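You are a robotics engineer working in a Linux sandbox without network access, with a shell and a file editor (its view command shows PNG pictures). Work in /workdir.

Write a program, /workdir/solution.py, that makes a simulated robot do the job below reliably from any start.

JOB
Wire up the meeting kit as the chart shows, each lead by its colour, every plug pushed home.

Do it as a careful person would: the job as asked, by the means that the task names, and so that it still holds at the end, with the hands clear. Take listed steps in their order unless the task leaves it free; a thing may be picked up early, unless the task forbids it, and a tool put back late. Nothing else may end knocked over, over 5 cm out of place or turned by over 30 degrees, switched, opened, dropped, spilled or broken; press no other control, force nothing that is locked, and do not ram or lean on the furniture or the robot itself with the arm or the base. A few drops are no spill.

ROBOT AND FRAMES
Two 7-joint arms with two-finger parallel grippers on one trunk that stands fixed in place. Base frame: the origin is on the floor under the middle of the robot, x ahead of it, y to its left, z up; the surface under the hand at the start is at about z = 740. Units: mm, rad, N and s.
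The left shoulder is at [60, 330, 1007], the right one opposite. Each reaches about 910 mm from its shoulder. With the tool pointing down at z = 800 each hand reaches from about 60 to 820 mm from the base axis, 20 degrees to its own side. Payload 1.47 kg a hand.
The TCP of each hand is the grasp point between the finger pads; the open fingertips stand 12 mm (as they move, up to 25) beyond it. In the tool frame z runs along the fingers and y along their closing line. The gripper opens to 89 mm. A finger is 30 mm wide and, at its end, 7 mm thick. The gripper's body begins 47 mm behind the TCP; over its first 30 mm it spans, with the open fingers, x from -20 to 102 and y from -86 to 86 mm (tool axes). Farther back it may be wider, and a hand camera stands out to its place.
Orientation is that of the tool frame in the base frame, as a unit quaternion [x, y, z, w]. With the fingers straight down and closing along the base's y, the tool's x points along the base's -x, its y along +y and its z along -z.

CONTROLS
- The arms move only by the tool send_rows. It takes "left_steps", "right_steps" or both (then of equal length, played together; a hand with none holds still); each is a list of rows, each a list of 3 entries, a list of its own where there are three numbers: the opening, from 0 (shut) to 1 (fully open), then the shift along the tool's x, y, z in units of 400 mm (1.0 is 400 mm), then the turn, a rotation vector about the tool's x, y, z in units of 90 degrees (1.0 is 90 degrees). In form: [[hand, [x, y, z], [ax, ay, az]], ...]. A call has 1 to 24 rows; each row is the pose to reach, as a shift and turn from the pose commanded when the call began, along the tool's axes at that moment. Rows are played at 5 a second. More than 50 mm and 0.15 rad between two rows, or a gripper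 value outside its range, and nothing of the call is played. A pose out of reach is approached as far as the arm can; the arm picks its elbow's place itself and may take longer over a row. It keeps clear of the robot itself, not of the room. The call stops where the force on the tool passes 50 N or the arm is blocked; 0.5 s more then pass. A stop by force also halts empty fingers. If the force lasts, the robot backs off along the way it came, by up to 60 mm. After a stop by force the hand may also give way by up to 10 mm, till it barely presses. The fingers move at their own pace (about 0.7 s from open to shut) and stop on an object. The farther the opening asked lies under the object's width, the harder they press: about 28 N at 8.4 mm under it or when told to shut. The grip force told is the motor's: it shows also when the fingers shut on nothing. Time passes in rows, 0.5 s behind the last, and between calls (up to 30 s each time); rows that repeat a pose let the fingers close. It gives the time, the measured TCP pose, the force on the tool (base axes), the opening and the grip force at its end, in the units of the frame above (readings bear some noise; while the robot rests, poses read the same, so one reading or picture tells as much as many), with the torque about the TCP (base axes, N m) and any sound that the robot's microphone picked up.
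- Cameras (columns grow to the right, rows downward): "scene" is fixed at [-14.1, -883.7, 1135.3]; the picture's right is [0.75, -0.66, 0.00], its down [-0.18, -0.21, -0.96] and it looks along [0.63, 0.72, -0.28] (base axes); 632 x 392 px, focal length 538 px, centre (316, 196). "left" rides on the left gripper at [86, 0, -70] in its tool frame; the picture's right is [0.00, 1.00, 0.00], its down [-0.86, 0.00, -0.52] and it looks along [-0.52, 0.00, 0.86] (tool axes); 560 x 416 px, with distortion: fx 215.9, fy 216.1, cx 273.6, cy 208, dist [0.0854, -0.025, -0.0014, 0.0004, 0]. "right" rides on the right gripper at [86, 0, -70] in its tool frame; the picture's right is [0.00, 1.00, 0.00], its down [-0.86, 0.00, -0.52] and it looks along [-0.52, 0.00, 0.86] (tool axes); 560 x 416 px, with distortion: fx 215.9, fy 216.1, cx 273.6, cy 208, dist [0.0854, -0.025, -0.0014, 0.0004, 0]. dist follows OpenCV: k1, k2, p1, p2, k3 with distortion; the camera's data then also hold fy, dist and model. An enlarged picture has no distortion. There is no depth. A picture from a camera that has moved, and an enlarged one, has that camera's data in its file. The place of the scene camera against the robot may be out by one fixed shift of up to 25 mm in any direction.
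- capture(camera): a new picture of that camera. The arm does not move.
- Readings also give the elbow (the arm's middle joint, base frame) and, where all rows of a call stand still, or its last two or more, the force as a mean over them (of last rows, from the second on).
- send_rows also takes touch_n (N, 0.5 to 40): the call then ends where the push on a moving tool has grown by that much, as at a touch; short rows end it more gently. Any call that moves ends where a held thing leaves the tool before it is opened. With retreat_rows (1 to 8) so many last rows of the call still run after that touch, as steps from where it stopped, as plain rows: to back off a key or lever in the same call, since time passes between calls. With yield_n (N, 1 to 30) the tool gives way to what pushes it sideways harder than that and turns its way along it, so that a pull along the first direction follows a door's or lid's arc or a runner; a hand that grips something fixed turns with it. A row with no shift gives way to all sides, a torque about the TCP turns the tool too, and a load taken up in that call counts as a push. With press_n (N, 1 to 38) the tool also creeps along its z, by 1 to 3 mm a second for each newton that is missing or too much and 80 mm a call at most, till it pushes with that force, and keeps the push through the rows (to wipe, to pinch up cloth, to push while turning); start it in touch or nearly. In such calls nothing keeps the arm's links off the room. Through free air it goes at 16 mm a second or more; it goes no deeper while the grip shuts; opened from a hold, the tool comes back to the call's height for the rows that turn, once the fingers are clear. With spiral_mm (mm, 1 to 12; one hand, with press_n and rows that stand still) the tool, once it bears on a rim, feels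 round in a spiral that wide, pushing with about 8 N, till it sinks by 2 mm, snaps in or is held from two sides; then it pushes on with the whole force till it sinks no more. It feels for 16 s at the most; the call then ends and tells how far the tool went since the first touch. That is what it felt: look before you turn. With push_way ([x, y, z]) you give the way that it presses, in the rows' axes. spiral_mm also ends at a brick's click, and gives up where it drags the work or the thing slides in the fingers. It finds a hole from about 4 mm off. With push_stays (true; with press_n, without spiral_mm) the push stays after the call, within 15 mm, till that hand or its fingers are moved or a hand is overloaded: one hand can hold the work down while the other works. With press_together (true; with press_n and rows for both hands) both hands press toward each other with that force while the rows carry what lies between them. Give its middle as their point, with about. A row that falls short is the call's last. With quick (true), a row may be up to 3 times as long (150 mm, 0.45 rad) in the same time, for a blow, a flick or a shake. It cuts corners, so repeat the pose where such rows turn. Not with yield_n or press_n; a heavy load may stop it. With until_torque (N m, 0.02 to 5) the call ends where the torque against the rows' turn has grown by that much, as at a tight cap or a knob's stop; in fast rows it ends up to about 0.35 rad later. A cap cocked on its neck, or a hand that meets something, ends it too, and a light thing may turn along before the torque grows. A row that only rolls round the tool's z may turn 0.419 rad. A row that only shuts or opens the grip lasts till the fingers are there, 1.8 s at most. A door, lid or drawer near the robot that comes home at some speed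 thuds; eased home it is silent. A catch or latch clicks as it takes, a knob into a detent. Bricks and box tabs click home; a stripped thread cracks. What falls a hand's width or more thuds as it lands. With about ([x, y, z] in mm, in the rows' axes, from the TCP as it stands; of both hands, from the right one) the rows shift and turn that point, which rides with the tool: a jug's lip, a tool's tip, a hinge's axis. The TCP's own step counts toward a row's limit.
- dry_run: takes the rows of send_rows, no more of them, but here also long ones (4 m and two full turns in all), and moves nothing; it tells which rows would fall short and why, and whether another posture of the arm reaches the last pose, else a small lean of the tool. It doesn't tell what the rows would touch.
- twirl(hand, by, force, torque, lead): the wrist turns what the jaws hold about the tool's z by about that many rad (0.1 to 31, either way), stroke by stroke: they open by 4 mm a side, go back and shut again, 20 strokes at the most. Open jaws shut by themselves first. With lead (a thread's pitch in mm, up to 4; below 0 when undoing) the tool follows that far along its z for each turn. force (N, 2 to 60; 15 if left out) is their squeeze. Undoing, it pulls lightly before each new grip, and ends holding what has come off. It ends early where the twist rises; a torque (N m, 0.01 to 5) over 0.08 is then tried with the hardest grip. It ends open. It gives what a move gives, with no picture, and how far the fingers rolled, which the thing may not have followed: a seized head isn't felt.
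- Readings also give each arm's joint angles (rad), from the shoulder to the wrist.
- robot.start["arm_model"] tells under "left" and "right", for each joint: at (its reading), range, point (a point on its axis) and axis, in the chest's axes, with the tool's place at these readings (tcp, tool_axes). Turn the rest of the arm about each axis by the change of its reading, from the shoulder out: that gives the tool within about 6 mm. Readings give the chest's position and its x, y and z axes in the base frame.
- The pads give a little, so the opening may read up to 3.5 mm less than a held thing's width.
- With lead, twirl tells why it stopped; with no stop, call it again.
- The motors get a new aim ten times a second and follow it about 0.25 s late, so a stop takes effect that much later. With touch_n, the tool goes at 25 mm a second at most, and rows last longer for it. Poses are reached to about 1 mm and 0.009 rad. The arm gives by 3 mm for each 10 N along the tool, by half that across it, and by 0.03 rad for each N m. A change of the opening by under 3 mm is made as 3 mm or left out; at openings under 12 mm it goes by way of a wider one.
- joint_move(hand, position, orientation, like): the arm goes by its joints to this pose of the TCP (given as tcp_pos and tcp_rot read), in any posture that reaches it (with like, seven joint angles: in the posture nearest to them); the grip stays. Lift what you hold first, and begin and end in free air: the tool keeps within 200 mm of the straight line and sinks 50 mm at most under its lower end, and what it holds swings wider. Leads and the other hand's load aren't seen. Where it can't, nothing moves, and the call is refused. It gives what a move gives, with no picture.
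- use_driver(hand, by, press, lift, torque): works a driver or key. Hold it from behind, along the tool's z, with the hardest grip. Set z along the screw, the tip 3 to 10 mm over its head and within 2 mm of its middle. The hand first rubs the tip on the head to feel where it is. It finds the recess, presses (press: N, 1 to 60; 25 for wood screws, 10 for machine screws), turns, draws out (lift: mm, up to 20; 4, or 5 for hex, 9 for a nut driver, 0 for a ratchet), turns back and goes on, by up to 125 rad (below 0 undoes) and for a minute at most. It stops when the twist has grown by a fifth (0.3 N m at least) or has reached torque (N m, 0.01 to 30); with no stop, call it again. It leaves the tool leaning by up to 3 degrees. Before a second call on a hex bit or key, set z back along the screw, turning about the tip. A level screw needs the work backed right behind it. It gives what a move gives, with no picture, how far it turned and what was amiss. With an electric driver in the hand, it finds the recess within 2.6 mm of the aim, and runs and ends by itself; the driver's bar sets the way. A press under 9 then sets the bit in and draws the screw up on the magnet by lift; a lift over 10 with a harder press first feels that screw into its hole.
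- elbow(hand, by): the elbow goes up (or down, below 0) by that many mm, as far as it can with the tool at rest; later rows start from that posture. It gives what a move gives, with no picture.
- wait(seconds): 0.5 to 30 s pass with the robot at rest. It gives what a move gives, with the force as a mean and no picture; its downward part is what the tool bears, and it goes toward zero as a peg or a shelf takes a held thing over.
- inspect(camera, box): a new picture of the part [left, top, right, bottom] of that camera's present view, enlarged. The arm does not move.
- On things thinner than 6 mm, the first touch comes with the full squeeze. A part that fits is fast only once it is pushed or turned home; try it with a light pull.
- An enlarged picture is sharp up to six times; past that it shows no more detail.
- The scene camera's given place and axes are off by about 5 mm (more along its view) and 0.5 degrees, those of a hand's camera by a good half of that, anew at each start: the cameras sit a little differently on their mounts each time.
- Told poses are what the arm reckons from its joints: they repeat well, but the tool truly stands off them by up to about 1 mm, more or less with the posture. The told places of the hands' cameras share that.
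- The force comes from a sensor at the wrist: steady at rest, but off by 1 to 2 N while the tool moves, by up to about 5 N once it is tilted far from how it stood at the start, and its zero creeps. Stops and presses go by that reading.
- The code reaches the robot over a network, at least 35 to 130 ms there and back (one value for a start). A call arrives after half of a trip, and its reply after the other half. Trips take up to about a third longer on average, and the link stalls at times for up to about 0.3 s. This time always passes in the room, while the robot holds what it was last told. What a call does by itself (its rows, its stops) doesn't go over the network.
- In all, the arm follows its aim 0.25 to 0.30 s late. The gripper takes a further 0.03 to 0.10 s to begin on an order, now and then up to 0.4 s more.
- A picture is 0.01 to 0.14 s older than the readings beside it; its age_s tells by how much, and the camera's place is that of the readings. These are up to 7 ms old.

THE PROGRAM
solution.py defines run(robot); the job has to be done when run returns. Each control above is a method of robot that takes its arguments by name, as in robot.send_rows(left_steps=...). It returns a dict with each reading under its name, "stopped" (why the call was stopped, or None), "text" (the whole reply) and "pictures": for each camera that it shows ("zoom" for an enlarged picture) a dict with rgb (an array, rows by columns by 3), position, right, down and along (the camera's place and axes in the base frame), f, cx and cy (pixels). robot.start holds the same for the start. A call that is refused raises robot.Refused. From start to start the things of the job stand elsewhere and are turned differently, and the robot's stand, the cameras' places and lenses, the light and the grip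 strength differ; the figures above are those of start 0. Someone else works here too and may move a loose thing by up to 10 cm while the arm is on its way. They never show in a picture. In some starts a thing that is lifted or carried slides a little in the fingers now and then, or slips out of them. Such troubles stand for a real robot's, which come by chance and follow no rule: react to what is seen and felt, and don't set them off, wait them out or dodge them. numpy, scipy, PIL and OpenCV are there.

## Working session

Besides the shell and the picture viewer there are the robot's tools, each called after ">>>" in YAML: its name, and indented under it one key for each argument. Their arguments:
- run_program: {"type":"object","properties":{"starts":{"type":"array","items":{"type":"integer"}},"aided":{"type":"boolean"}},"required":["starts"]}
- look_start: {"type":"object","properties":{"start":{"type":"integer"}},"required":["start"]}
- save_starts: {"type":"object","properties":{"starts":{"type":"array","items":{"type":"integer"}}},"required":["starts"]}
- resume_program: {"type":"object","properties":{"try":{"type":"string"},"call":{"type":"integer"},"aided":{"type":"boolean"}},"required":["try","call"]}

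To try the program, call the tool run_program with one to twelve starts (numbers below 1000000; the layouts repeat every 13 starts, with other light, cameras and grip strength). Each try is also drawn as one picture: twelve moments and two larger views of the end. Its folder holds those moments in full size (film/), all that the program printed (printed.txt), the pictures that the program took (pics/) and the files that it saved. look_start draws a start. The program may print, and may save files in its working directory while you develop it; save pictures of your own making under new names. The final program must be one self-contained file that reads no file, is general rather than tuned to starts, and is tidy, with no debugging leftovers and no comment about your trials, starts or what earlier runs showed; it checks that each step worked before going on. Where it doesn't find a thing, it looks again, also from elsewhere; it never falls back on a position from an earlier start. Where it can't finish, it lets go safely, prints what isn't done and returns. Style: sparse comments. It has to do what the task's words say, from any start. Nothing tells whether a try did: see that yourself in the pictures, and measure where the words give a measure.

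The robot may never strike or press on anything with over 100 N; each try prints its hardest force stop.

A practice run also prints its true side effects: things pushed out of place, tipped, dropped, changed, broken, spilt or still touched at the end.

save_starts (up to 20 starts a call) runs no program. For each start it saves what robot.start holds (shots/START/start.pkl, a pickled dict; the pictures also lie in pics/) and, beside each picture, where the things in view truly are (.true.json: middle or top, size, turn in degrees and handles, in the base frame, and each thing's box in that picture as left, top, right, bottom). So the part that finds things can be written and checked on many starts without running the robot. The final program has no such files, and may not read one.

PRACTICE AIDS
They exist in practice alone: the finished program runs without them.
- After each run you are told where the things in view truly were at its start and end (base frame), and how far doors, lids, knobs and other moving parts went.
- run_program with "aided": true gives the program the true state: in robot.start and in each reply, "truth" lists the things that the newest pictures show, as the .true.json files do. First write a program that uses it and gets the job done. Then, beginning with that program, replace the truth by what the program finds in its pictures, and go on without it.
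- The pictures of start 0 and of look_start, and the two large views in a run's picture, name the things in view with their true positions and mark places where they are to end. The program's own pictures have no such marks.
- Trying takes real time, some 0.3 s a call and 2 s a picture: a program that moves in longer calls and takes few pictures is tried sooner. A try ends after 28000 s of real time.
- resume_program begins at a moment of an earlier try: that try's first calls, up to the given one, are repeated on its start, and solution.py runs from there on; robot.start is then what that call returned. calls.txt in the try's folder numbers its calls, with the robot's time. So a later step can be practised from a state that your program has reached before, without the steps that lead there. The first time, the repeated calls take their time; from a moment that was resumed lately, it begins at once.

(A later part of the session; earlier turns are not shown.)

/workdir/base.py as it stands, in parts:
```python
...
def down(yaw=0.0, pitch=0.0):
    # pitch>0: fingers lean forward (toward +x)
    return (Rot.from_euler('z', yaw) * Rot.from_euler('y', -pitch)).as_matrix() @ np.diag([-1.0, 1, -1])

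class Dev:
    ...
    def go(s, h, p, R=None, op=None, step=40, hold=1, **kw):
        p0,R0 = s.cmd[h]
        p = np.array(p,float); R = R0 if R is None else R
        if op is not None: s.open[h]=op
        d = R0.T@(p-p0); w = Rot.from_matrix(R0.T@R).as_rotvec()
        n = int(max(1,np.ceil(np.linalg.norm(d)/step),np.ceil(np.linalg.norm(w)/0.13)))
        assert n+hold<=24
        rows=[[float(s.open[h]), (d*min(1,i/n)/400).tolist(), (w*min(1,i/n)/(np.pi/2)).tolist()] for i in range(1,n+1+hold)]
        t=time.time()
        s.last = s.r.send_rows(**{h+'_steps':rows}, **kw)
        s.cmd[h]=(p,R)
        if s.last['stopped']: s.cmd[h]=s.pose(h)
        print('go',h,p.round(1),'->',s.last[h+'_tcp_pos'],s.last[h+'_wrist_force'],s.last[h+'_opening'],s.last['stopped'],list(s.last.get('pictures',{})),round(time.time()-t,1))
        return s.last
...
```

View /workdir/runs/002_start0/film.png

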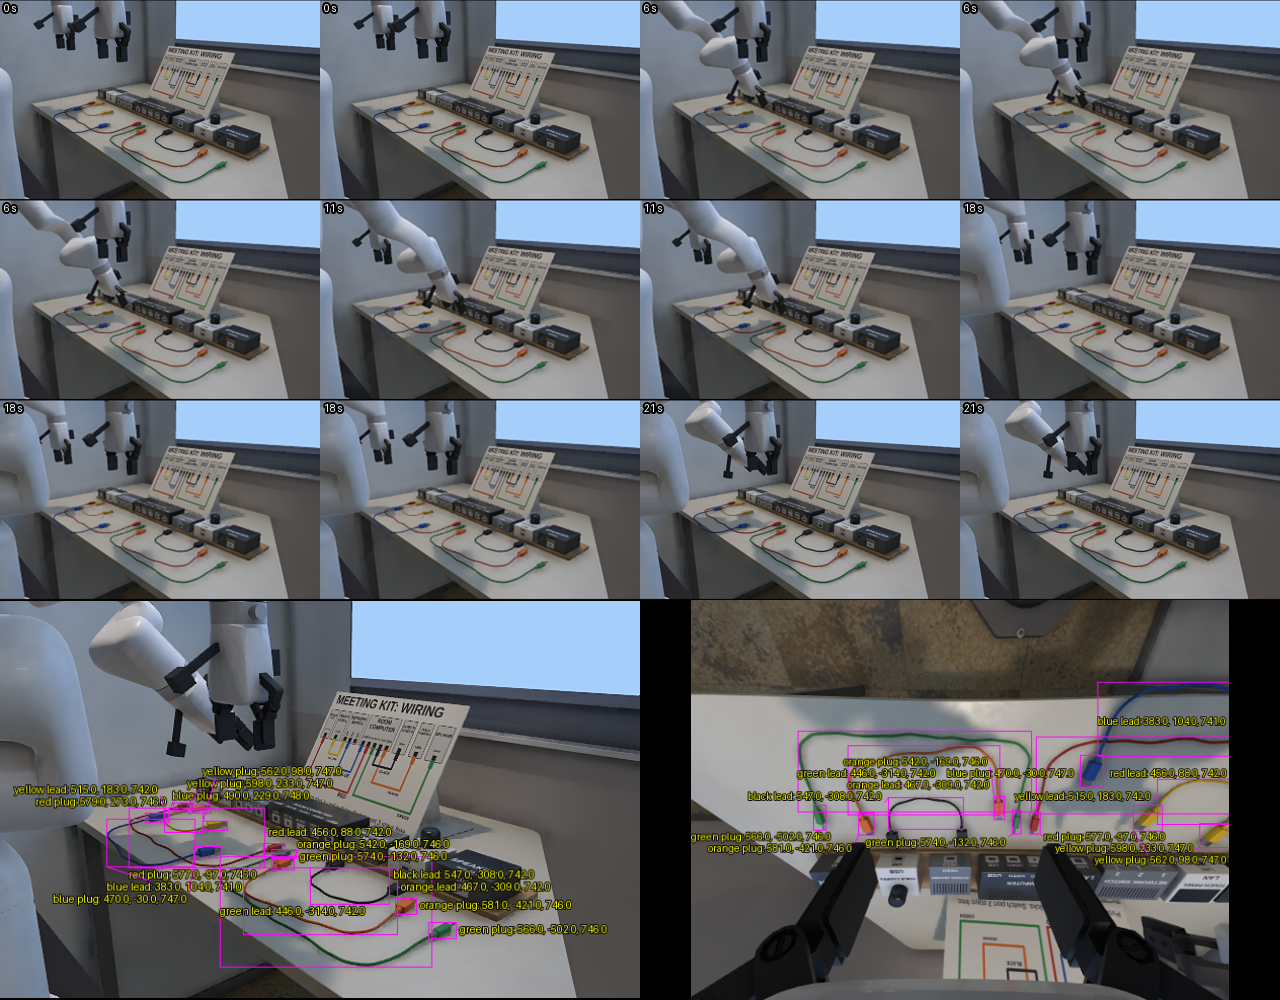

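```bash
cd /workdir; cat > tmp/v.py <<'E'
import pickle,cv2,numpy as np,sys
L=pickle.load(open(sys.argv[1]+'/log.pkl','rb'))
def im(n):
    r=dict(L)[n]; p=list(r['pictures'].values())[0]
    return p['rgb'][::-1,::-1]
for n,r in L: print(n,list(r['pictures']),[t['name'] for t in r.get('truth',[])] if isinstance(r.get('truth'),list) else r.get('truth'))
def fit(a):
    o=np.zeros((416,560,3),np.uint8); o[:a.shape[0],:a.shape[1]]=a[:416,:560]; return o
ns=['left280','left160','left40','right-80','right-200','right-320','right-440','c']
cv2.imwrite('tmp/m1.png',np.vstack([np.hstack([fit(im(n)) for n in ns[i*4:i*4+4]]) for i in range(2)])[:,:,::-1])
cv2.imwrite('tmp/m2.png',np.vstack([np.hstack([fit(im(n+'z')) for n in ns[i*4:i*4+4]]) for i in range(2)])[:,:,::-1])
E
python3 tmp/v.py runs/002_start0 | cut -c1-400
```

```text
chart ['zoom'] ['red lead', 'red plug', 'red plug', 'blue lead', 'blue plug', 'blue plug', 'yellow lead', 'yellow plug', 'yellow plug', 'green lead', 'green plug', 'green plug', 'orange lead', 'orange plug', 'orange plug', 'black lead']
left280 ['left'] ['red lead', 'red plug', 'red plug', 'blue lead', 'blue plug', 'blue plug', 'yellow lead', 'yellow plug', 'yellow plug', 'green lead', 'green plug', 'green plug', 'orange lead', 'orange plug', 'orange plug', 'black lead']
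left280z ['zoom'] ['red lead', 'red plug', 'red plug', 'blue lead', 'blue plug', 'blue plug', 'yellow lead', 'yellow plug', 'yellow plug', 'green lead', 'green plug', 'green plug', 'orange lead', 'orange plug', 'orange plug', 'black lead']
left160 ['left'] ['red lead', 'red plug', 'red plug', 'blue lead', 'blue plug', 'blue plug', 'yellow lead', 'yellow plug', 'yellow plug', 'green lead', 'green plug', 'green plug', 'orange lead', 'orange plug', 'orange plug', 'black lead']
left160z ['zoom'] ['red lead', 'red plug', 'red plug', 'blue lead', 'blue plug', 'blue plug', 'yellow lead', 'yellow plug', 'yellow plug', 'green lead', 'green plug', 'green plug', 'orange lead', 'orange plug', 'orange plug', 'black lead']
left40 ['left'] ['red lead', 'red plug', 'red plug', 'blue lead', 'blue plug', 'blue plug', 'yellow lead', 'yellow plug', 'yellow plug', 'green lead', 'green plug', 'green plug', 'orange lead', 'orange plug', 'orange plug', 'black lead']
left40z ['zoom'] ['red lead', 'red plug', 'red plug', 'blue lead', 'blue plug', 'blue plug', 'yellow lead', 'yellow plug', 'yellow plug', 'green lead', 'green plug', 'green plug', 'orange lead', 'orange plug', 'orange plug', 'black lead']
right-80 ['right'] ['red lead', 'red plug', 'red plug', 'blue lead', 'blue plug', 'blue plug', 'yellow lead', 'yellow plug', 'yellow plug', 'green lead', 'green plug', 'green plug', 'orange lead', 'orange plug', 'orange plug', 'black lead']
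right-80z ['zoom'] ['red lead', 'red plug', 'red plug', 'blue lead', 'blue plug', 'blue plug', 'yellow lead', 'yellow plug', 'yellow plug', 'green lead', 'green plug', 'green plug', 'orange lead', 'orange plug', 'orange plug', 'black lead']
right-200 ['right'] ['red lead', 'red plug', 'red plug', 'blue lead', 'blue plug', 'blue plug', 'yellow lead', 'yellow plug', 'yellow plug', 'green lead', 'green plug', 'green plug', 'orange lead', 'orange plug', 'orange plug', 'black lead']
right-200z ['zoom'] ['red lead', 'red plug', 'red plug', 'blue lead', 'blue plug', 'blue plug', 'yellow lead', 'yellow plug', 'yellow plug', 'green lead', 'green plug', 'green plug', 'orange lead', 'orange plug', 'orange plug', 'black lead']
right-320 ['right'] ['red lead', 'red plug', 'red plug', 'blue lead', 'blue plug', 'blue plug', 'yellow lead', 'yellow plug', 'yellow plug', 'green lead', 'green plug', 'green plug', 'orange lead', 'orange plug', 'orange plug', 'black lead']
right-320z ['zoom'] ['red lead', 'red plug', 'red plug', 'blue lead', 'blue plug', 'blue plug', 'yellow lead', 'yellow plug', 'yellow plug', 'green lead', 'green plug', 'green plug', 'orange lead', 'orange plug', 'orange plug', 'black lead']
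right-440 ['right'] ['red lead', 'red plug', 'red plug', 'blue lead', 'blue plug', 'blue plug', 'yellow lead', 'yellow plug', 'yellow plug', 'green lead', 'green plug', 'green plug', 'orange lead', 'orange plug', 'orange plug', 'black lead']
right-440z ['zoom'] ['red lead', 'red plug', 'red plug', 'blue lead', 'blue plug', 'blue plug', 'yellow lead', 'yellow plug', 'yellow plug', 'green lead', 'green plug', 'green plug', 'orange lead', 'orange plug', 'orange plug', 'black lead']
c ['left'] ['red lead', 'red plug', 'red plug', 'blue lead', 'blue plug', 'blue plug', 'yellow lead', 'yellow plug', 'yellow plug', 'green lead', 'green plug', 'green plug', 'orange lead', 'orange plug', 'orange plug', 'black lead']
cz ['zoom'] ['red lead', 'red plug', 'red plug', 'blue lead', 'blue plug', 'blue plug', 'yellow lead', 'yellow plug', 'yellow plug', 'green lead', 'green plug', 'green plug', 'orange lead', 'orange plug', 'orange plug', 'black lead']
```

View /workdir/tmp/m1.png

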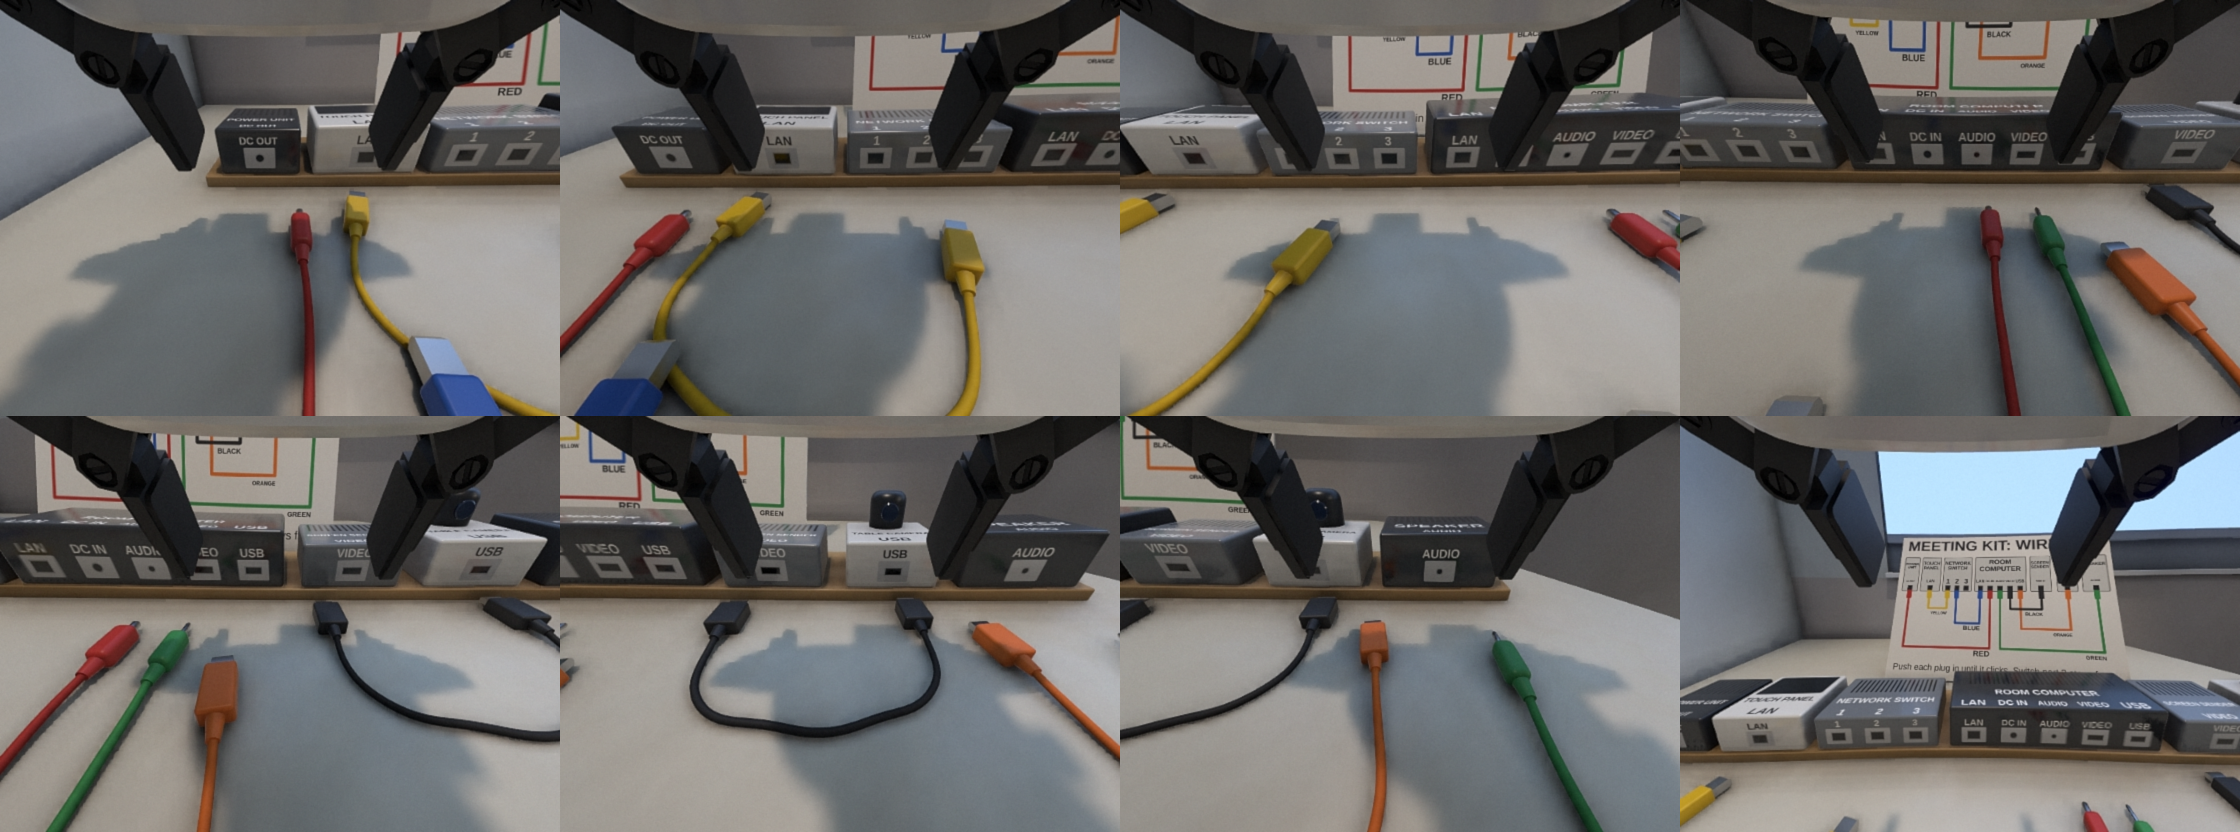

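View /workdir/tmp/m2.png

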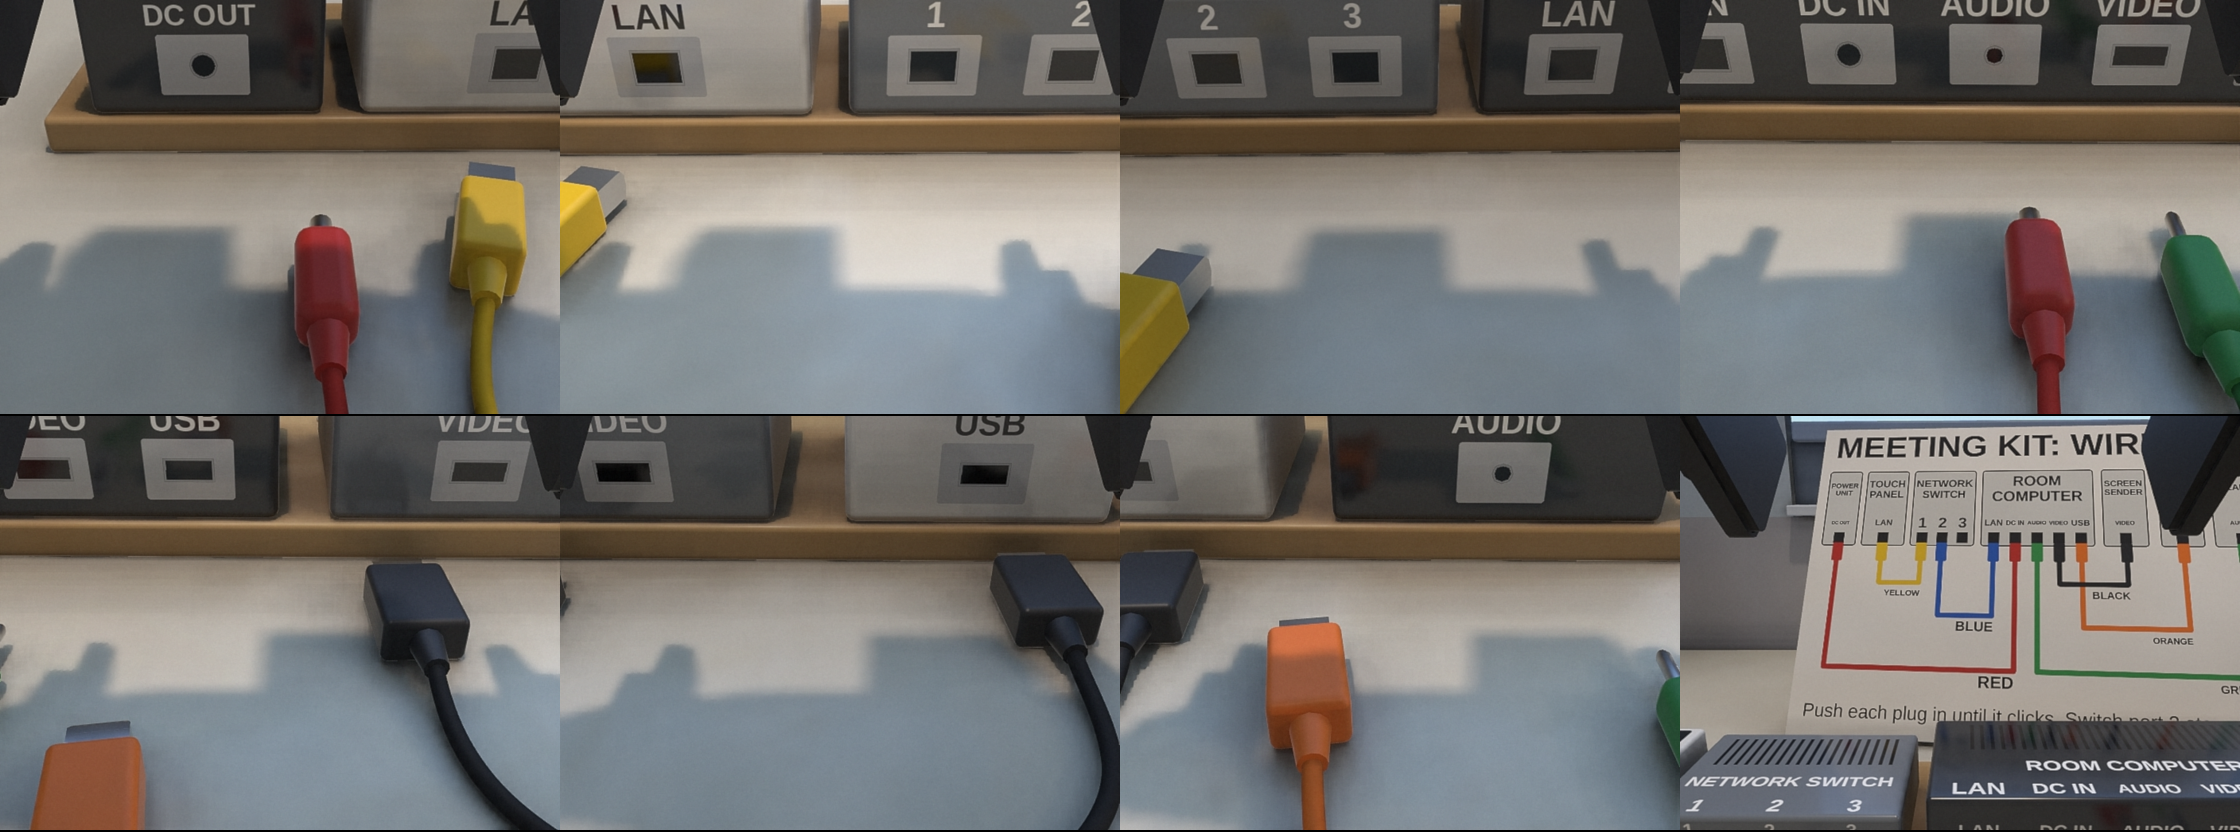

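View /workdir/runs/002_start0/pics/001_zoom.png

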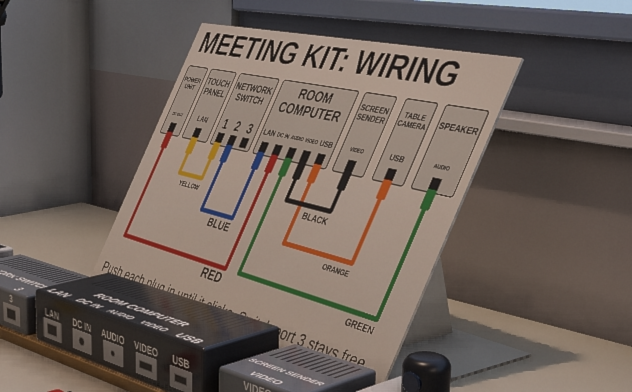

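```bash
cd /workdir; cat > geo.py <<'E'
import numpy as np, cv2, pickle
def project(pic, P):
    P=np.asarray(P,float); d=P-pic['position']
    z=d@pic['along']; z=np.where(z>1e-3,z,np.nan)
    x=d@pic['right']/z; y=d@pic['down']/z
    if pic.get('dist') is not None:
        k1,k2,p1,p2,k3=pic['dist']; r2=x*x+y*y
        r2=np.where(r2<2.8,r2,np.nan)
        g=1+r2*(k1+r2*(k2+r2*k3))
        x,y=x*g+2*p1*x*y+p2*(r2+2*x*x), y*g+p1*(r2+2*y*y)+2*p2*x*y
    return np.stack([pic['f']*x+pic['cx'],pic.get('fy',pic['f'])*y+pic['cy']],-1)
def ray(pic,uv):
    uv=np.asarray(uv,float).reshape(-1,1,2)
    K=np.array([[pic['f'],0,pic['cx']],[0,pic.get('fy',pic['f']),pic['cy']],[0,0,1]])
    n=cv2.undistortPoints(uv,K,np.array(pic.get('dist',np.zeros(5)),float)).reshape(-1,2)
    return n[:,:1]*pic['right']+n[:,1:]*pic['down']+pic['along']
def onz(pic,uv,z):
    r=ray(pic,uv); return pic['position']+r*((z-pic['position'][2])/r[:,2:])
def sample(pic,P):
    uv=np.nan_to_num(project(pic,P),nan=-99).astype(np.float32)-0.5
    return cv2.remap(pic['rgb'],uv[...,0],uv[...,1],cv2.INTER_CUBIC)
def load(run):
    return pickle.load(open(run+'/log.pkl','rb'))
def pic(r): return list(r['pictures'].values())[0]
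E
cat > tmp/a.py <<'E'
import sys; sys.path.insert(0,'.')
from geo import *
L=dict(load('runs/002_start0'))
def face(p,x,y0=330,y1=-520,s=2.5):
    ys=np.arange(y0,y1,-1/s); zs=np.arange(815,735,-1/s)
    Y,Z=np.meshgrid(ys,zs); return sample(p,np.stack([np.full_like(Y,x),Y,Z],-1))
ns=['left280','left160','left40','c','right-80','right-200','right-320','right-440']
cv2.imwrite('tmp/m1.png',np.vstack([face(pic(L[n]),655) for n in ns[:7]])[:,:,::-1])
# wall
for s in range(13):
    d=pickle.load(open(f'shots/{s}/start.pkl','rb')); print(s,d['left_elbow'],d['right_elbow'],d['left_joint angles'],d['right_joint angles'])
p=pickle.load(open('shots/0/start.pkl','rb'))['pictures']['left']
print(onz(p,[[560-62,416-330],[560-193,416-68]],740), onz(p,[[560-205,416-340],[560-190,416-414]],0))
E
python3 tmp/a.py
```

```text
0 [51.0, 353.9, 1303.9] [59.1, -492.2, 1257.0] [0.691, -0.25, -0.243, 2.1, -0.061, 1.279, -2.669] [1.332, -0.688, -0.792, 2.238, -0.475, 1.443, -2.41]
1 [56.0, 350.0, 1303.9] [81.8, -450.1, 1277.9] [0.7, -0.225, -0.237, 2.058, -0.054, 1.302, -2.66] [1.429, -0.522, -0.841, 2.1, -0.386, 1.421, -2.419]
2 [34.2, 416.0, 1291.0] [84.1, -444.0, 1280.8] [1.049, -0.463, -0.387, 2.093, -0.171, 1.482, -2.428] [1.421, -0.492, -0.88, 2.203, -0.389, 1.29, -2.426]
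3 [-10.0, 437.9, 1275.0] [98.8, -304.0, 1301.1] [0.819, -0.602, -0.456, 2.241, -0.253, 1.459, -2.679] [0.471, -0.021, 0.101, 1.897, 0.002, 1.265, -2.569]
4 [2.0, 389.1, 1293.0] [88.8, -417.8, 1290.1] [0.623, -0.449, -0.272, 2.114, -0.115, 1.461, -2.751] [1.445, -0.401, -0.871, 2.093, -0.312, 1.328, -2.449]
5 [78.9, 320.9, 1303.9] [72.0, -472.9, 1267.9] [0.557, -0.108, -0.045, 2.028, -0.005, 1.22, -2.628] [1.384, -0.607, -0.824, 2.187, -0.44, 1.412, -2.409]
6 [78.1, 344.0, 1304.0] [80.0, -452.1, 1278.0] [0.965, -0.166, -0.445, 2.018, -0.075, 1.276, -2.595] [1.407, -0.525, -0.86, 2.192, -0.403, 1.33, -2.421]
7 [73.0, 333.1, 1304.0] [76.1, -447.9, 1279.8] [0.717, -0.147, -0.211, 1.936, -0.031, 1.351, -2.625] [1.319, -0.475, -1.026, 2.194, -0.428, 1.237, -2.646]
8 [46.9, 357.8, 1302.9] [54.9, -494.2, 1255.0] [0.691, -0.265, -0.25, 2.091, -0.068, 1.309, -2.676] [1.321, -0.705, -0.747, 2.157, -0.454, 1.546, -2.421]
9 [112.0, 238.2, 1285.1] [121.0, -291.0, 1296.0] [-1.59, -0.375, 1.267, 1.932, 0.372, 1.346, 2.712] [0.417, 0.07, 0.216, 1.873, -0.016, 1.201, -2.503]
10 [33.0, 369.0, 1301.1] [90.9, -429.2, 1286.1] [0.674, -0.325, -0.269, 2.19, -0.089, 1.265, -2.698] [1.475, -0.445, -0.874, 2.054, -0.342, 1.393, -2.428]
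11 [70.8, 335.0, 1304.0] [57.8, -488.0, 1258.9] [0.698, -0.157, -0.218, 2.129, -0.037, 1.166, -2.642] [1.333, -0.681, -0.745, 2.108, -0.438, 1.573, -2.428]
12 [47.2, 356.9, 1302.9] [85.9, -434.1, 1285.0] [0.688, -0.262, -0.241, 2.004, -0.061, 1.393, -2.677] [1.431, -0.456, -0.88, 2.168, -0.36, 1.295, -2.433]
[[ 371.98698823  475.37293831  740.        ]
 [1073.27699704  446.46846192  740.        ]] [[366.74013868 506.74764067   0.        ]
 [145.25385582 512.71453789   0.        ]]
```

View /workdir/tmp/m1.png

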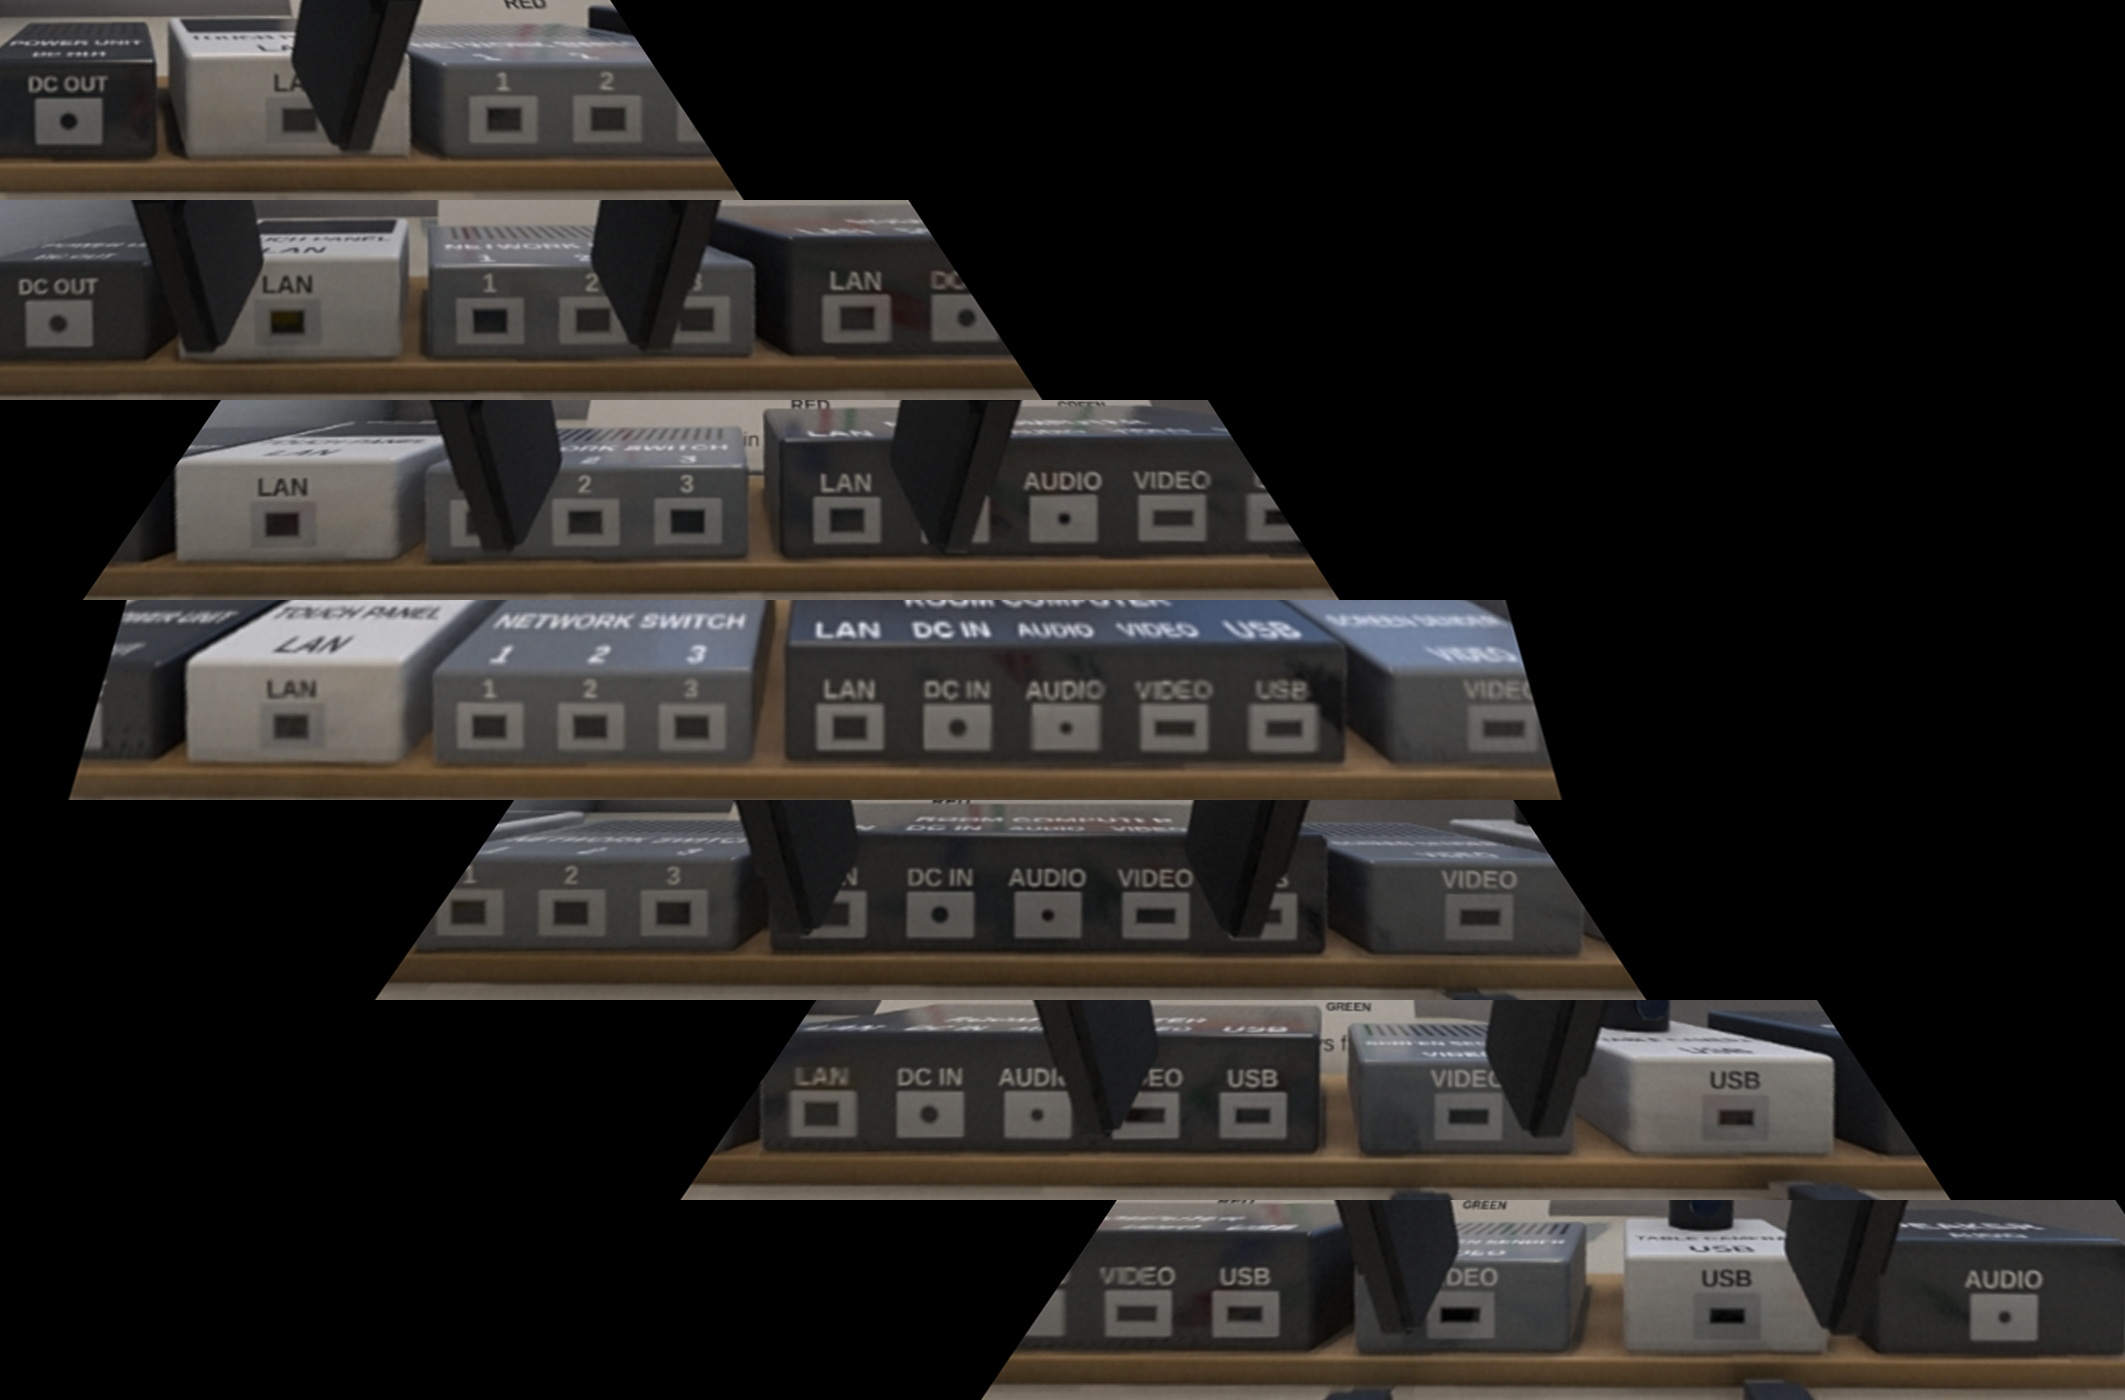

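```bash
cd /workdir; sed -i "s/list(s.last.get('pictures',{})),round(time.time()-t,1))/'el',s.last[h+'_elbow'],s.last[h+'_joint angles'])/" base.py
cat base.py > solution.py; cat >> solution.py <<'E'

def run(robot):
    d=Dev(robot)
    print(robot.dry_run(left_steps=[[1,[-0.3,0,0.5],[0,0,0]],[1,[-0.9,0,0.5],[0,0,0]]]))
    for p in ([500,163,900],[580,280,800],[580,160,800],[580,40,800],[580,-60,800],[480,0,800],[400,100,800],[400,250,800],[330,300,800],[500,300,800],[500,200,900],[433,163,1034]):
        d.go('left',p,down())
    r=robot.elbow(hand='left',by=100); print(r['text'])
    for p in ([500,-163,900],[580,-280,800],[580,-160,800],[580,-40,800],[580,60,800],[480,0,800],[400,-100,800],[400,-250,800],[330,-300,800],[500,-300,800],[500,-200,900],[433,-163,1034]):
        d.go('right',p,down())
    r=robot.elbow(hand='right',by=100); print(r['text'])
    d.last=r
    for p in ([500,-163,900],[580,-280,800],[400,-250,800]):
        d.go('right',p,down())
    for op in (1,0.5,0.33,0.25,0.17,0):
        d.go('right',[500,-560,785],down(),op=op,hold=4)
        r=d.go('right',[500,-560,740],down(),touch_n=3,step=4)
        print('TOUCH',op,r['right_opening'],r['right_tcp_pos'],r['right_wrist_force'])
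        d.go('right',[500,-560,785],down())
E
```

```text
(no output)
```

>>> run_program:
  starts: [0]

```text
start 0: the program ran to its end; ended at 80 s after 48 calls; force stops 0; side effects: none; picture: runs/003_start0/film.png
truly, at the start (base frame, mm): red lead middle [456.0, 88.0, 742.0]; red plug middle [579.0, 273.0, 746.0], turned -90.0 degrees; red plug middle [577.0, -97.0, 746.0], turned -90.0 degrees; blue lead middle [383.0, 104.0, 741.0]; blue plug middle [490.0, 229.0, 748.0], turned -90.0 degrees; blue plug middle [470.0, -30.0, 747.0], turned -93.0 degrees; yellow lead middle [515.0, 183.0, 742.0]; yellow plug middle [598.0, 233.0, 747.0], turned -105.0 degrees; yellow plug middle [562.0, 98.0, 747.0], turned -105.0 degrees; green lead middle [446.0, -314.0, 742.0]; green plug middle [574.0, -132.0, 746.0], turned -91.0 degrees; green plug middle [566.0, -502.0, 746.0], turned -91.0 degrees; orange lead middle [467.0, -309.0, 742.0]; orange plug middle [542.0, -169.0, 746.0], turned -81.0 degrees; orange plug middle [581.0, -421.0, 746.0], turned -81.0 degrees; black lead middle [547.0, -308.0, 742.0]
truly, at the end (base frame, mm): red lead middle [456.0, 88.0, 742.0]; red plug middle [579.0, 273.0, 746.0], turned -90.0 degrees; red plug middle [577.0, -97.0, 746.0], turned -90.0 degrees; blue lead middle [383.0, 104.0, 741.0]; blue plug middle [490.0, 229.0, 748.0], turned -90.0 degrees; blue plug middle [470.0, -30.0, 747.0], turned -93.0 degrees; yellow lead middle [515.0, 183.0, 742.0]; yellow plug middle [598.0, 233.0, 747.0], turned -105.0 degrees; yellow plug middle [562.0, 98.0, 747.0], turned -105.0 degrees; green lead middle [446.0, -314.0, 742.0]; green plug middle [574.0, -132.0, 746.0], turned -91.0 degrees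; green plug middle [566.0, -502.0, 746.0], turned -91.0 degrees; orange lead middle [467.0, -309.0, 742.0]; orange plug middle [542.0, -169.0, 746.0], turned -81.0 degrees; orange plug middle [581.0, -421.0, 746.0], turned -81.0 degrees; black lead middle [547.0, -308.0, 742.0]
e tool changed by as much as was asked; the commanded pose now lies on the row's line, as far along as the tool got el [100.9, -590.2, 1146.0] [1.534, -1.025, -1.88, 2.047, -1.168, 1.079, -2.892]
TOUCH 0.33 29.3 [499.1, -560.5, 764.8] [0.2, 0.1, 0.2]
go right [ 500. -560.  785.] -> [500.5, -559.8, 784.9] [0.2, 0.3, -0.1] 29.3 None el [98.1, -586.0, 1154.2] [1.522, -0.997, -1.838, 2.044, -1.131, 1.114, -2.902]
go right [ 500. -560.  785.] -> [500.5, -559.9, 784.9] [0.2, 0.2, 0.0] 22.4 None el [98.1, -586.0, 1154.2] [1.522, -0.997, -1.838, 2.044, -1.131, 1.114, -2.902]
go right [ 500. -560.  740.] -> [500.8, -560.0, 765.0] [0.0, -0.2, 0.6] 22.4 stopped in row 7 (right hand): the force on the tool changed by as much as was asked; the commanded pose now lies on the row's line, as far along as the tool got el [103.1, -590.0, 1146.1] [1.545, -1.025, -1.881, 2.04, -1.169, 1.086, -2.889]
TOUCH 0.25 22.4 [500.8, -560.0, 765.0] [0.0, -0.2, 0.6]
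go right [ 500. -560.  785.] -> [499.7, -559.7, 785.1] [0.2, -0.3, 0.0] 22.4 None el [97.0, -586.0, 1154.0] [1.518, -0.998, -1.836, 2.046, -1.133, 1.114, -2.902]
go right [ 500. -560.  785.] -> [499.7, -559.7, 785.0] [0.2, -0.2, 0.1] 15.3 None el [98.0, -586.0, 1155.1] [1.518, -0.997, -1.836, 2.046, -1.133, 1.114, -2.894]
go right [ 500. -560.  740.] -> [500.0, -559.9, 765.2] [0.0, 0.0, 0.6] 15.3 stopped in row 7 (right hand): the force on the tool changed by as much as was asked; the commanded pose now lies on the row's line, as far along as the tool got el [102.0, -590.0, 1145.9] [1.541, -1.023, -1.88, 2.046, -1.171, 1.086, -2.878]
TOUCH 0.17 15.3 [500.0, -559.9, 765.2] [0.0, 0.0, 0.6]
go right [ 500. -560.  785.] -> [499.3, -560.0, 785.1] [-0.1, 0.0, 0.2] 15.3 None el [97.0, -586.0, 1154.0] [1.517, -0.998, -1.834, 2.047, -1.134, 1.114, -2.902]
go right [ 500. -560.  785.] -> [499.3, -560.0, 785.0] [-0.1, 0.0, 0.1] 0.0 None el [97.0, -586.0, 1154.0] [1.517, -0.998, -1.834, 2.047, -1.134, 1.115, -2.902]
go right [ 500. -560.  740.] -> [499.6, -560.2, 764.1] [0.3, -0.3, 0.6] 0.0 stopped in row 8 (right hand): the force on the tool changed by as much as was asked; the commanded pose now lies on the row's line, as far along as the tool got el [102.1, -589.9, 1145.1] [1.541, -1.026, -1.88, 2.046, -1.175, 1.086, -2.885]
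TOUCH 0 0.0 [499.6, -560.2, 764.1] [0.3, -0.3, 0.6]
go right [ 500. -560.  785.] -> [500.3, -559.9, 785.0] [0.0, -0.3, -0.1] 0.0 None el [96.1, -587.0, 1153.1] [1.515, -1.002, -1.833, 2.049, -1.138, 1.11, -2.901]
```

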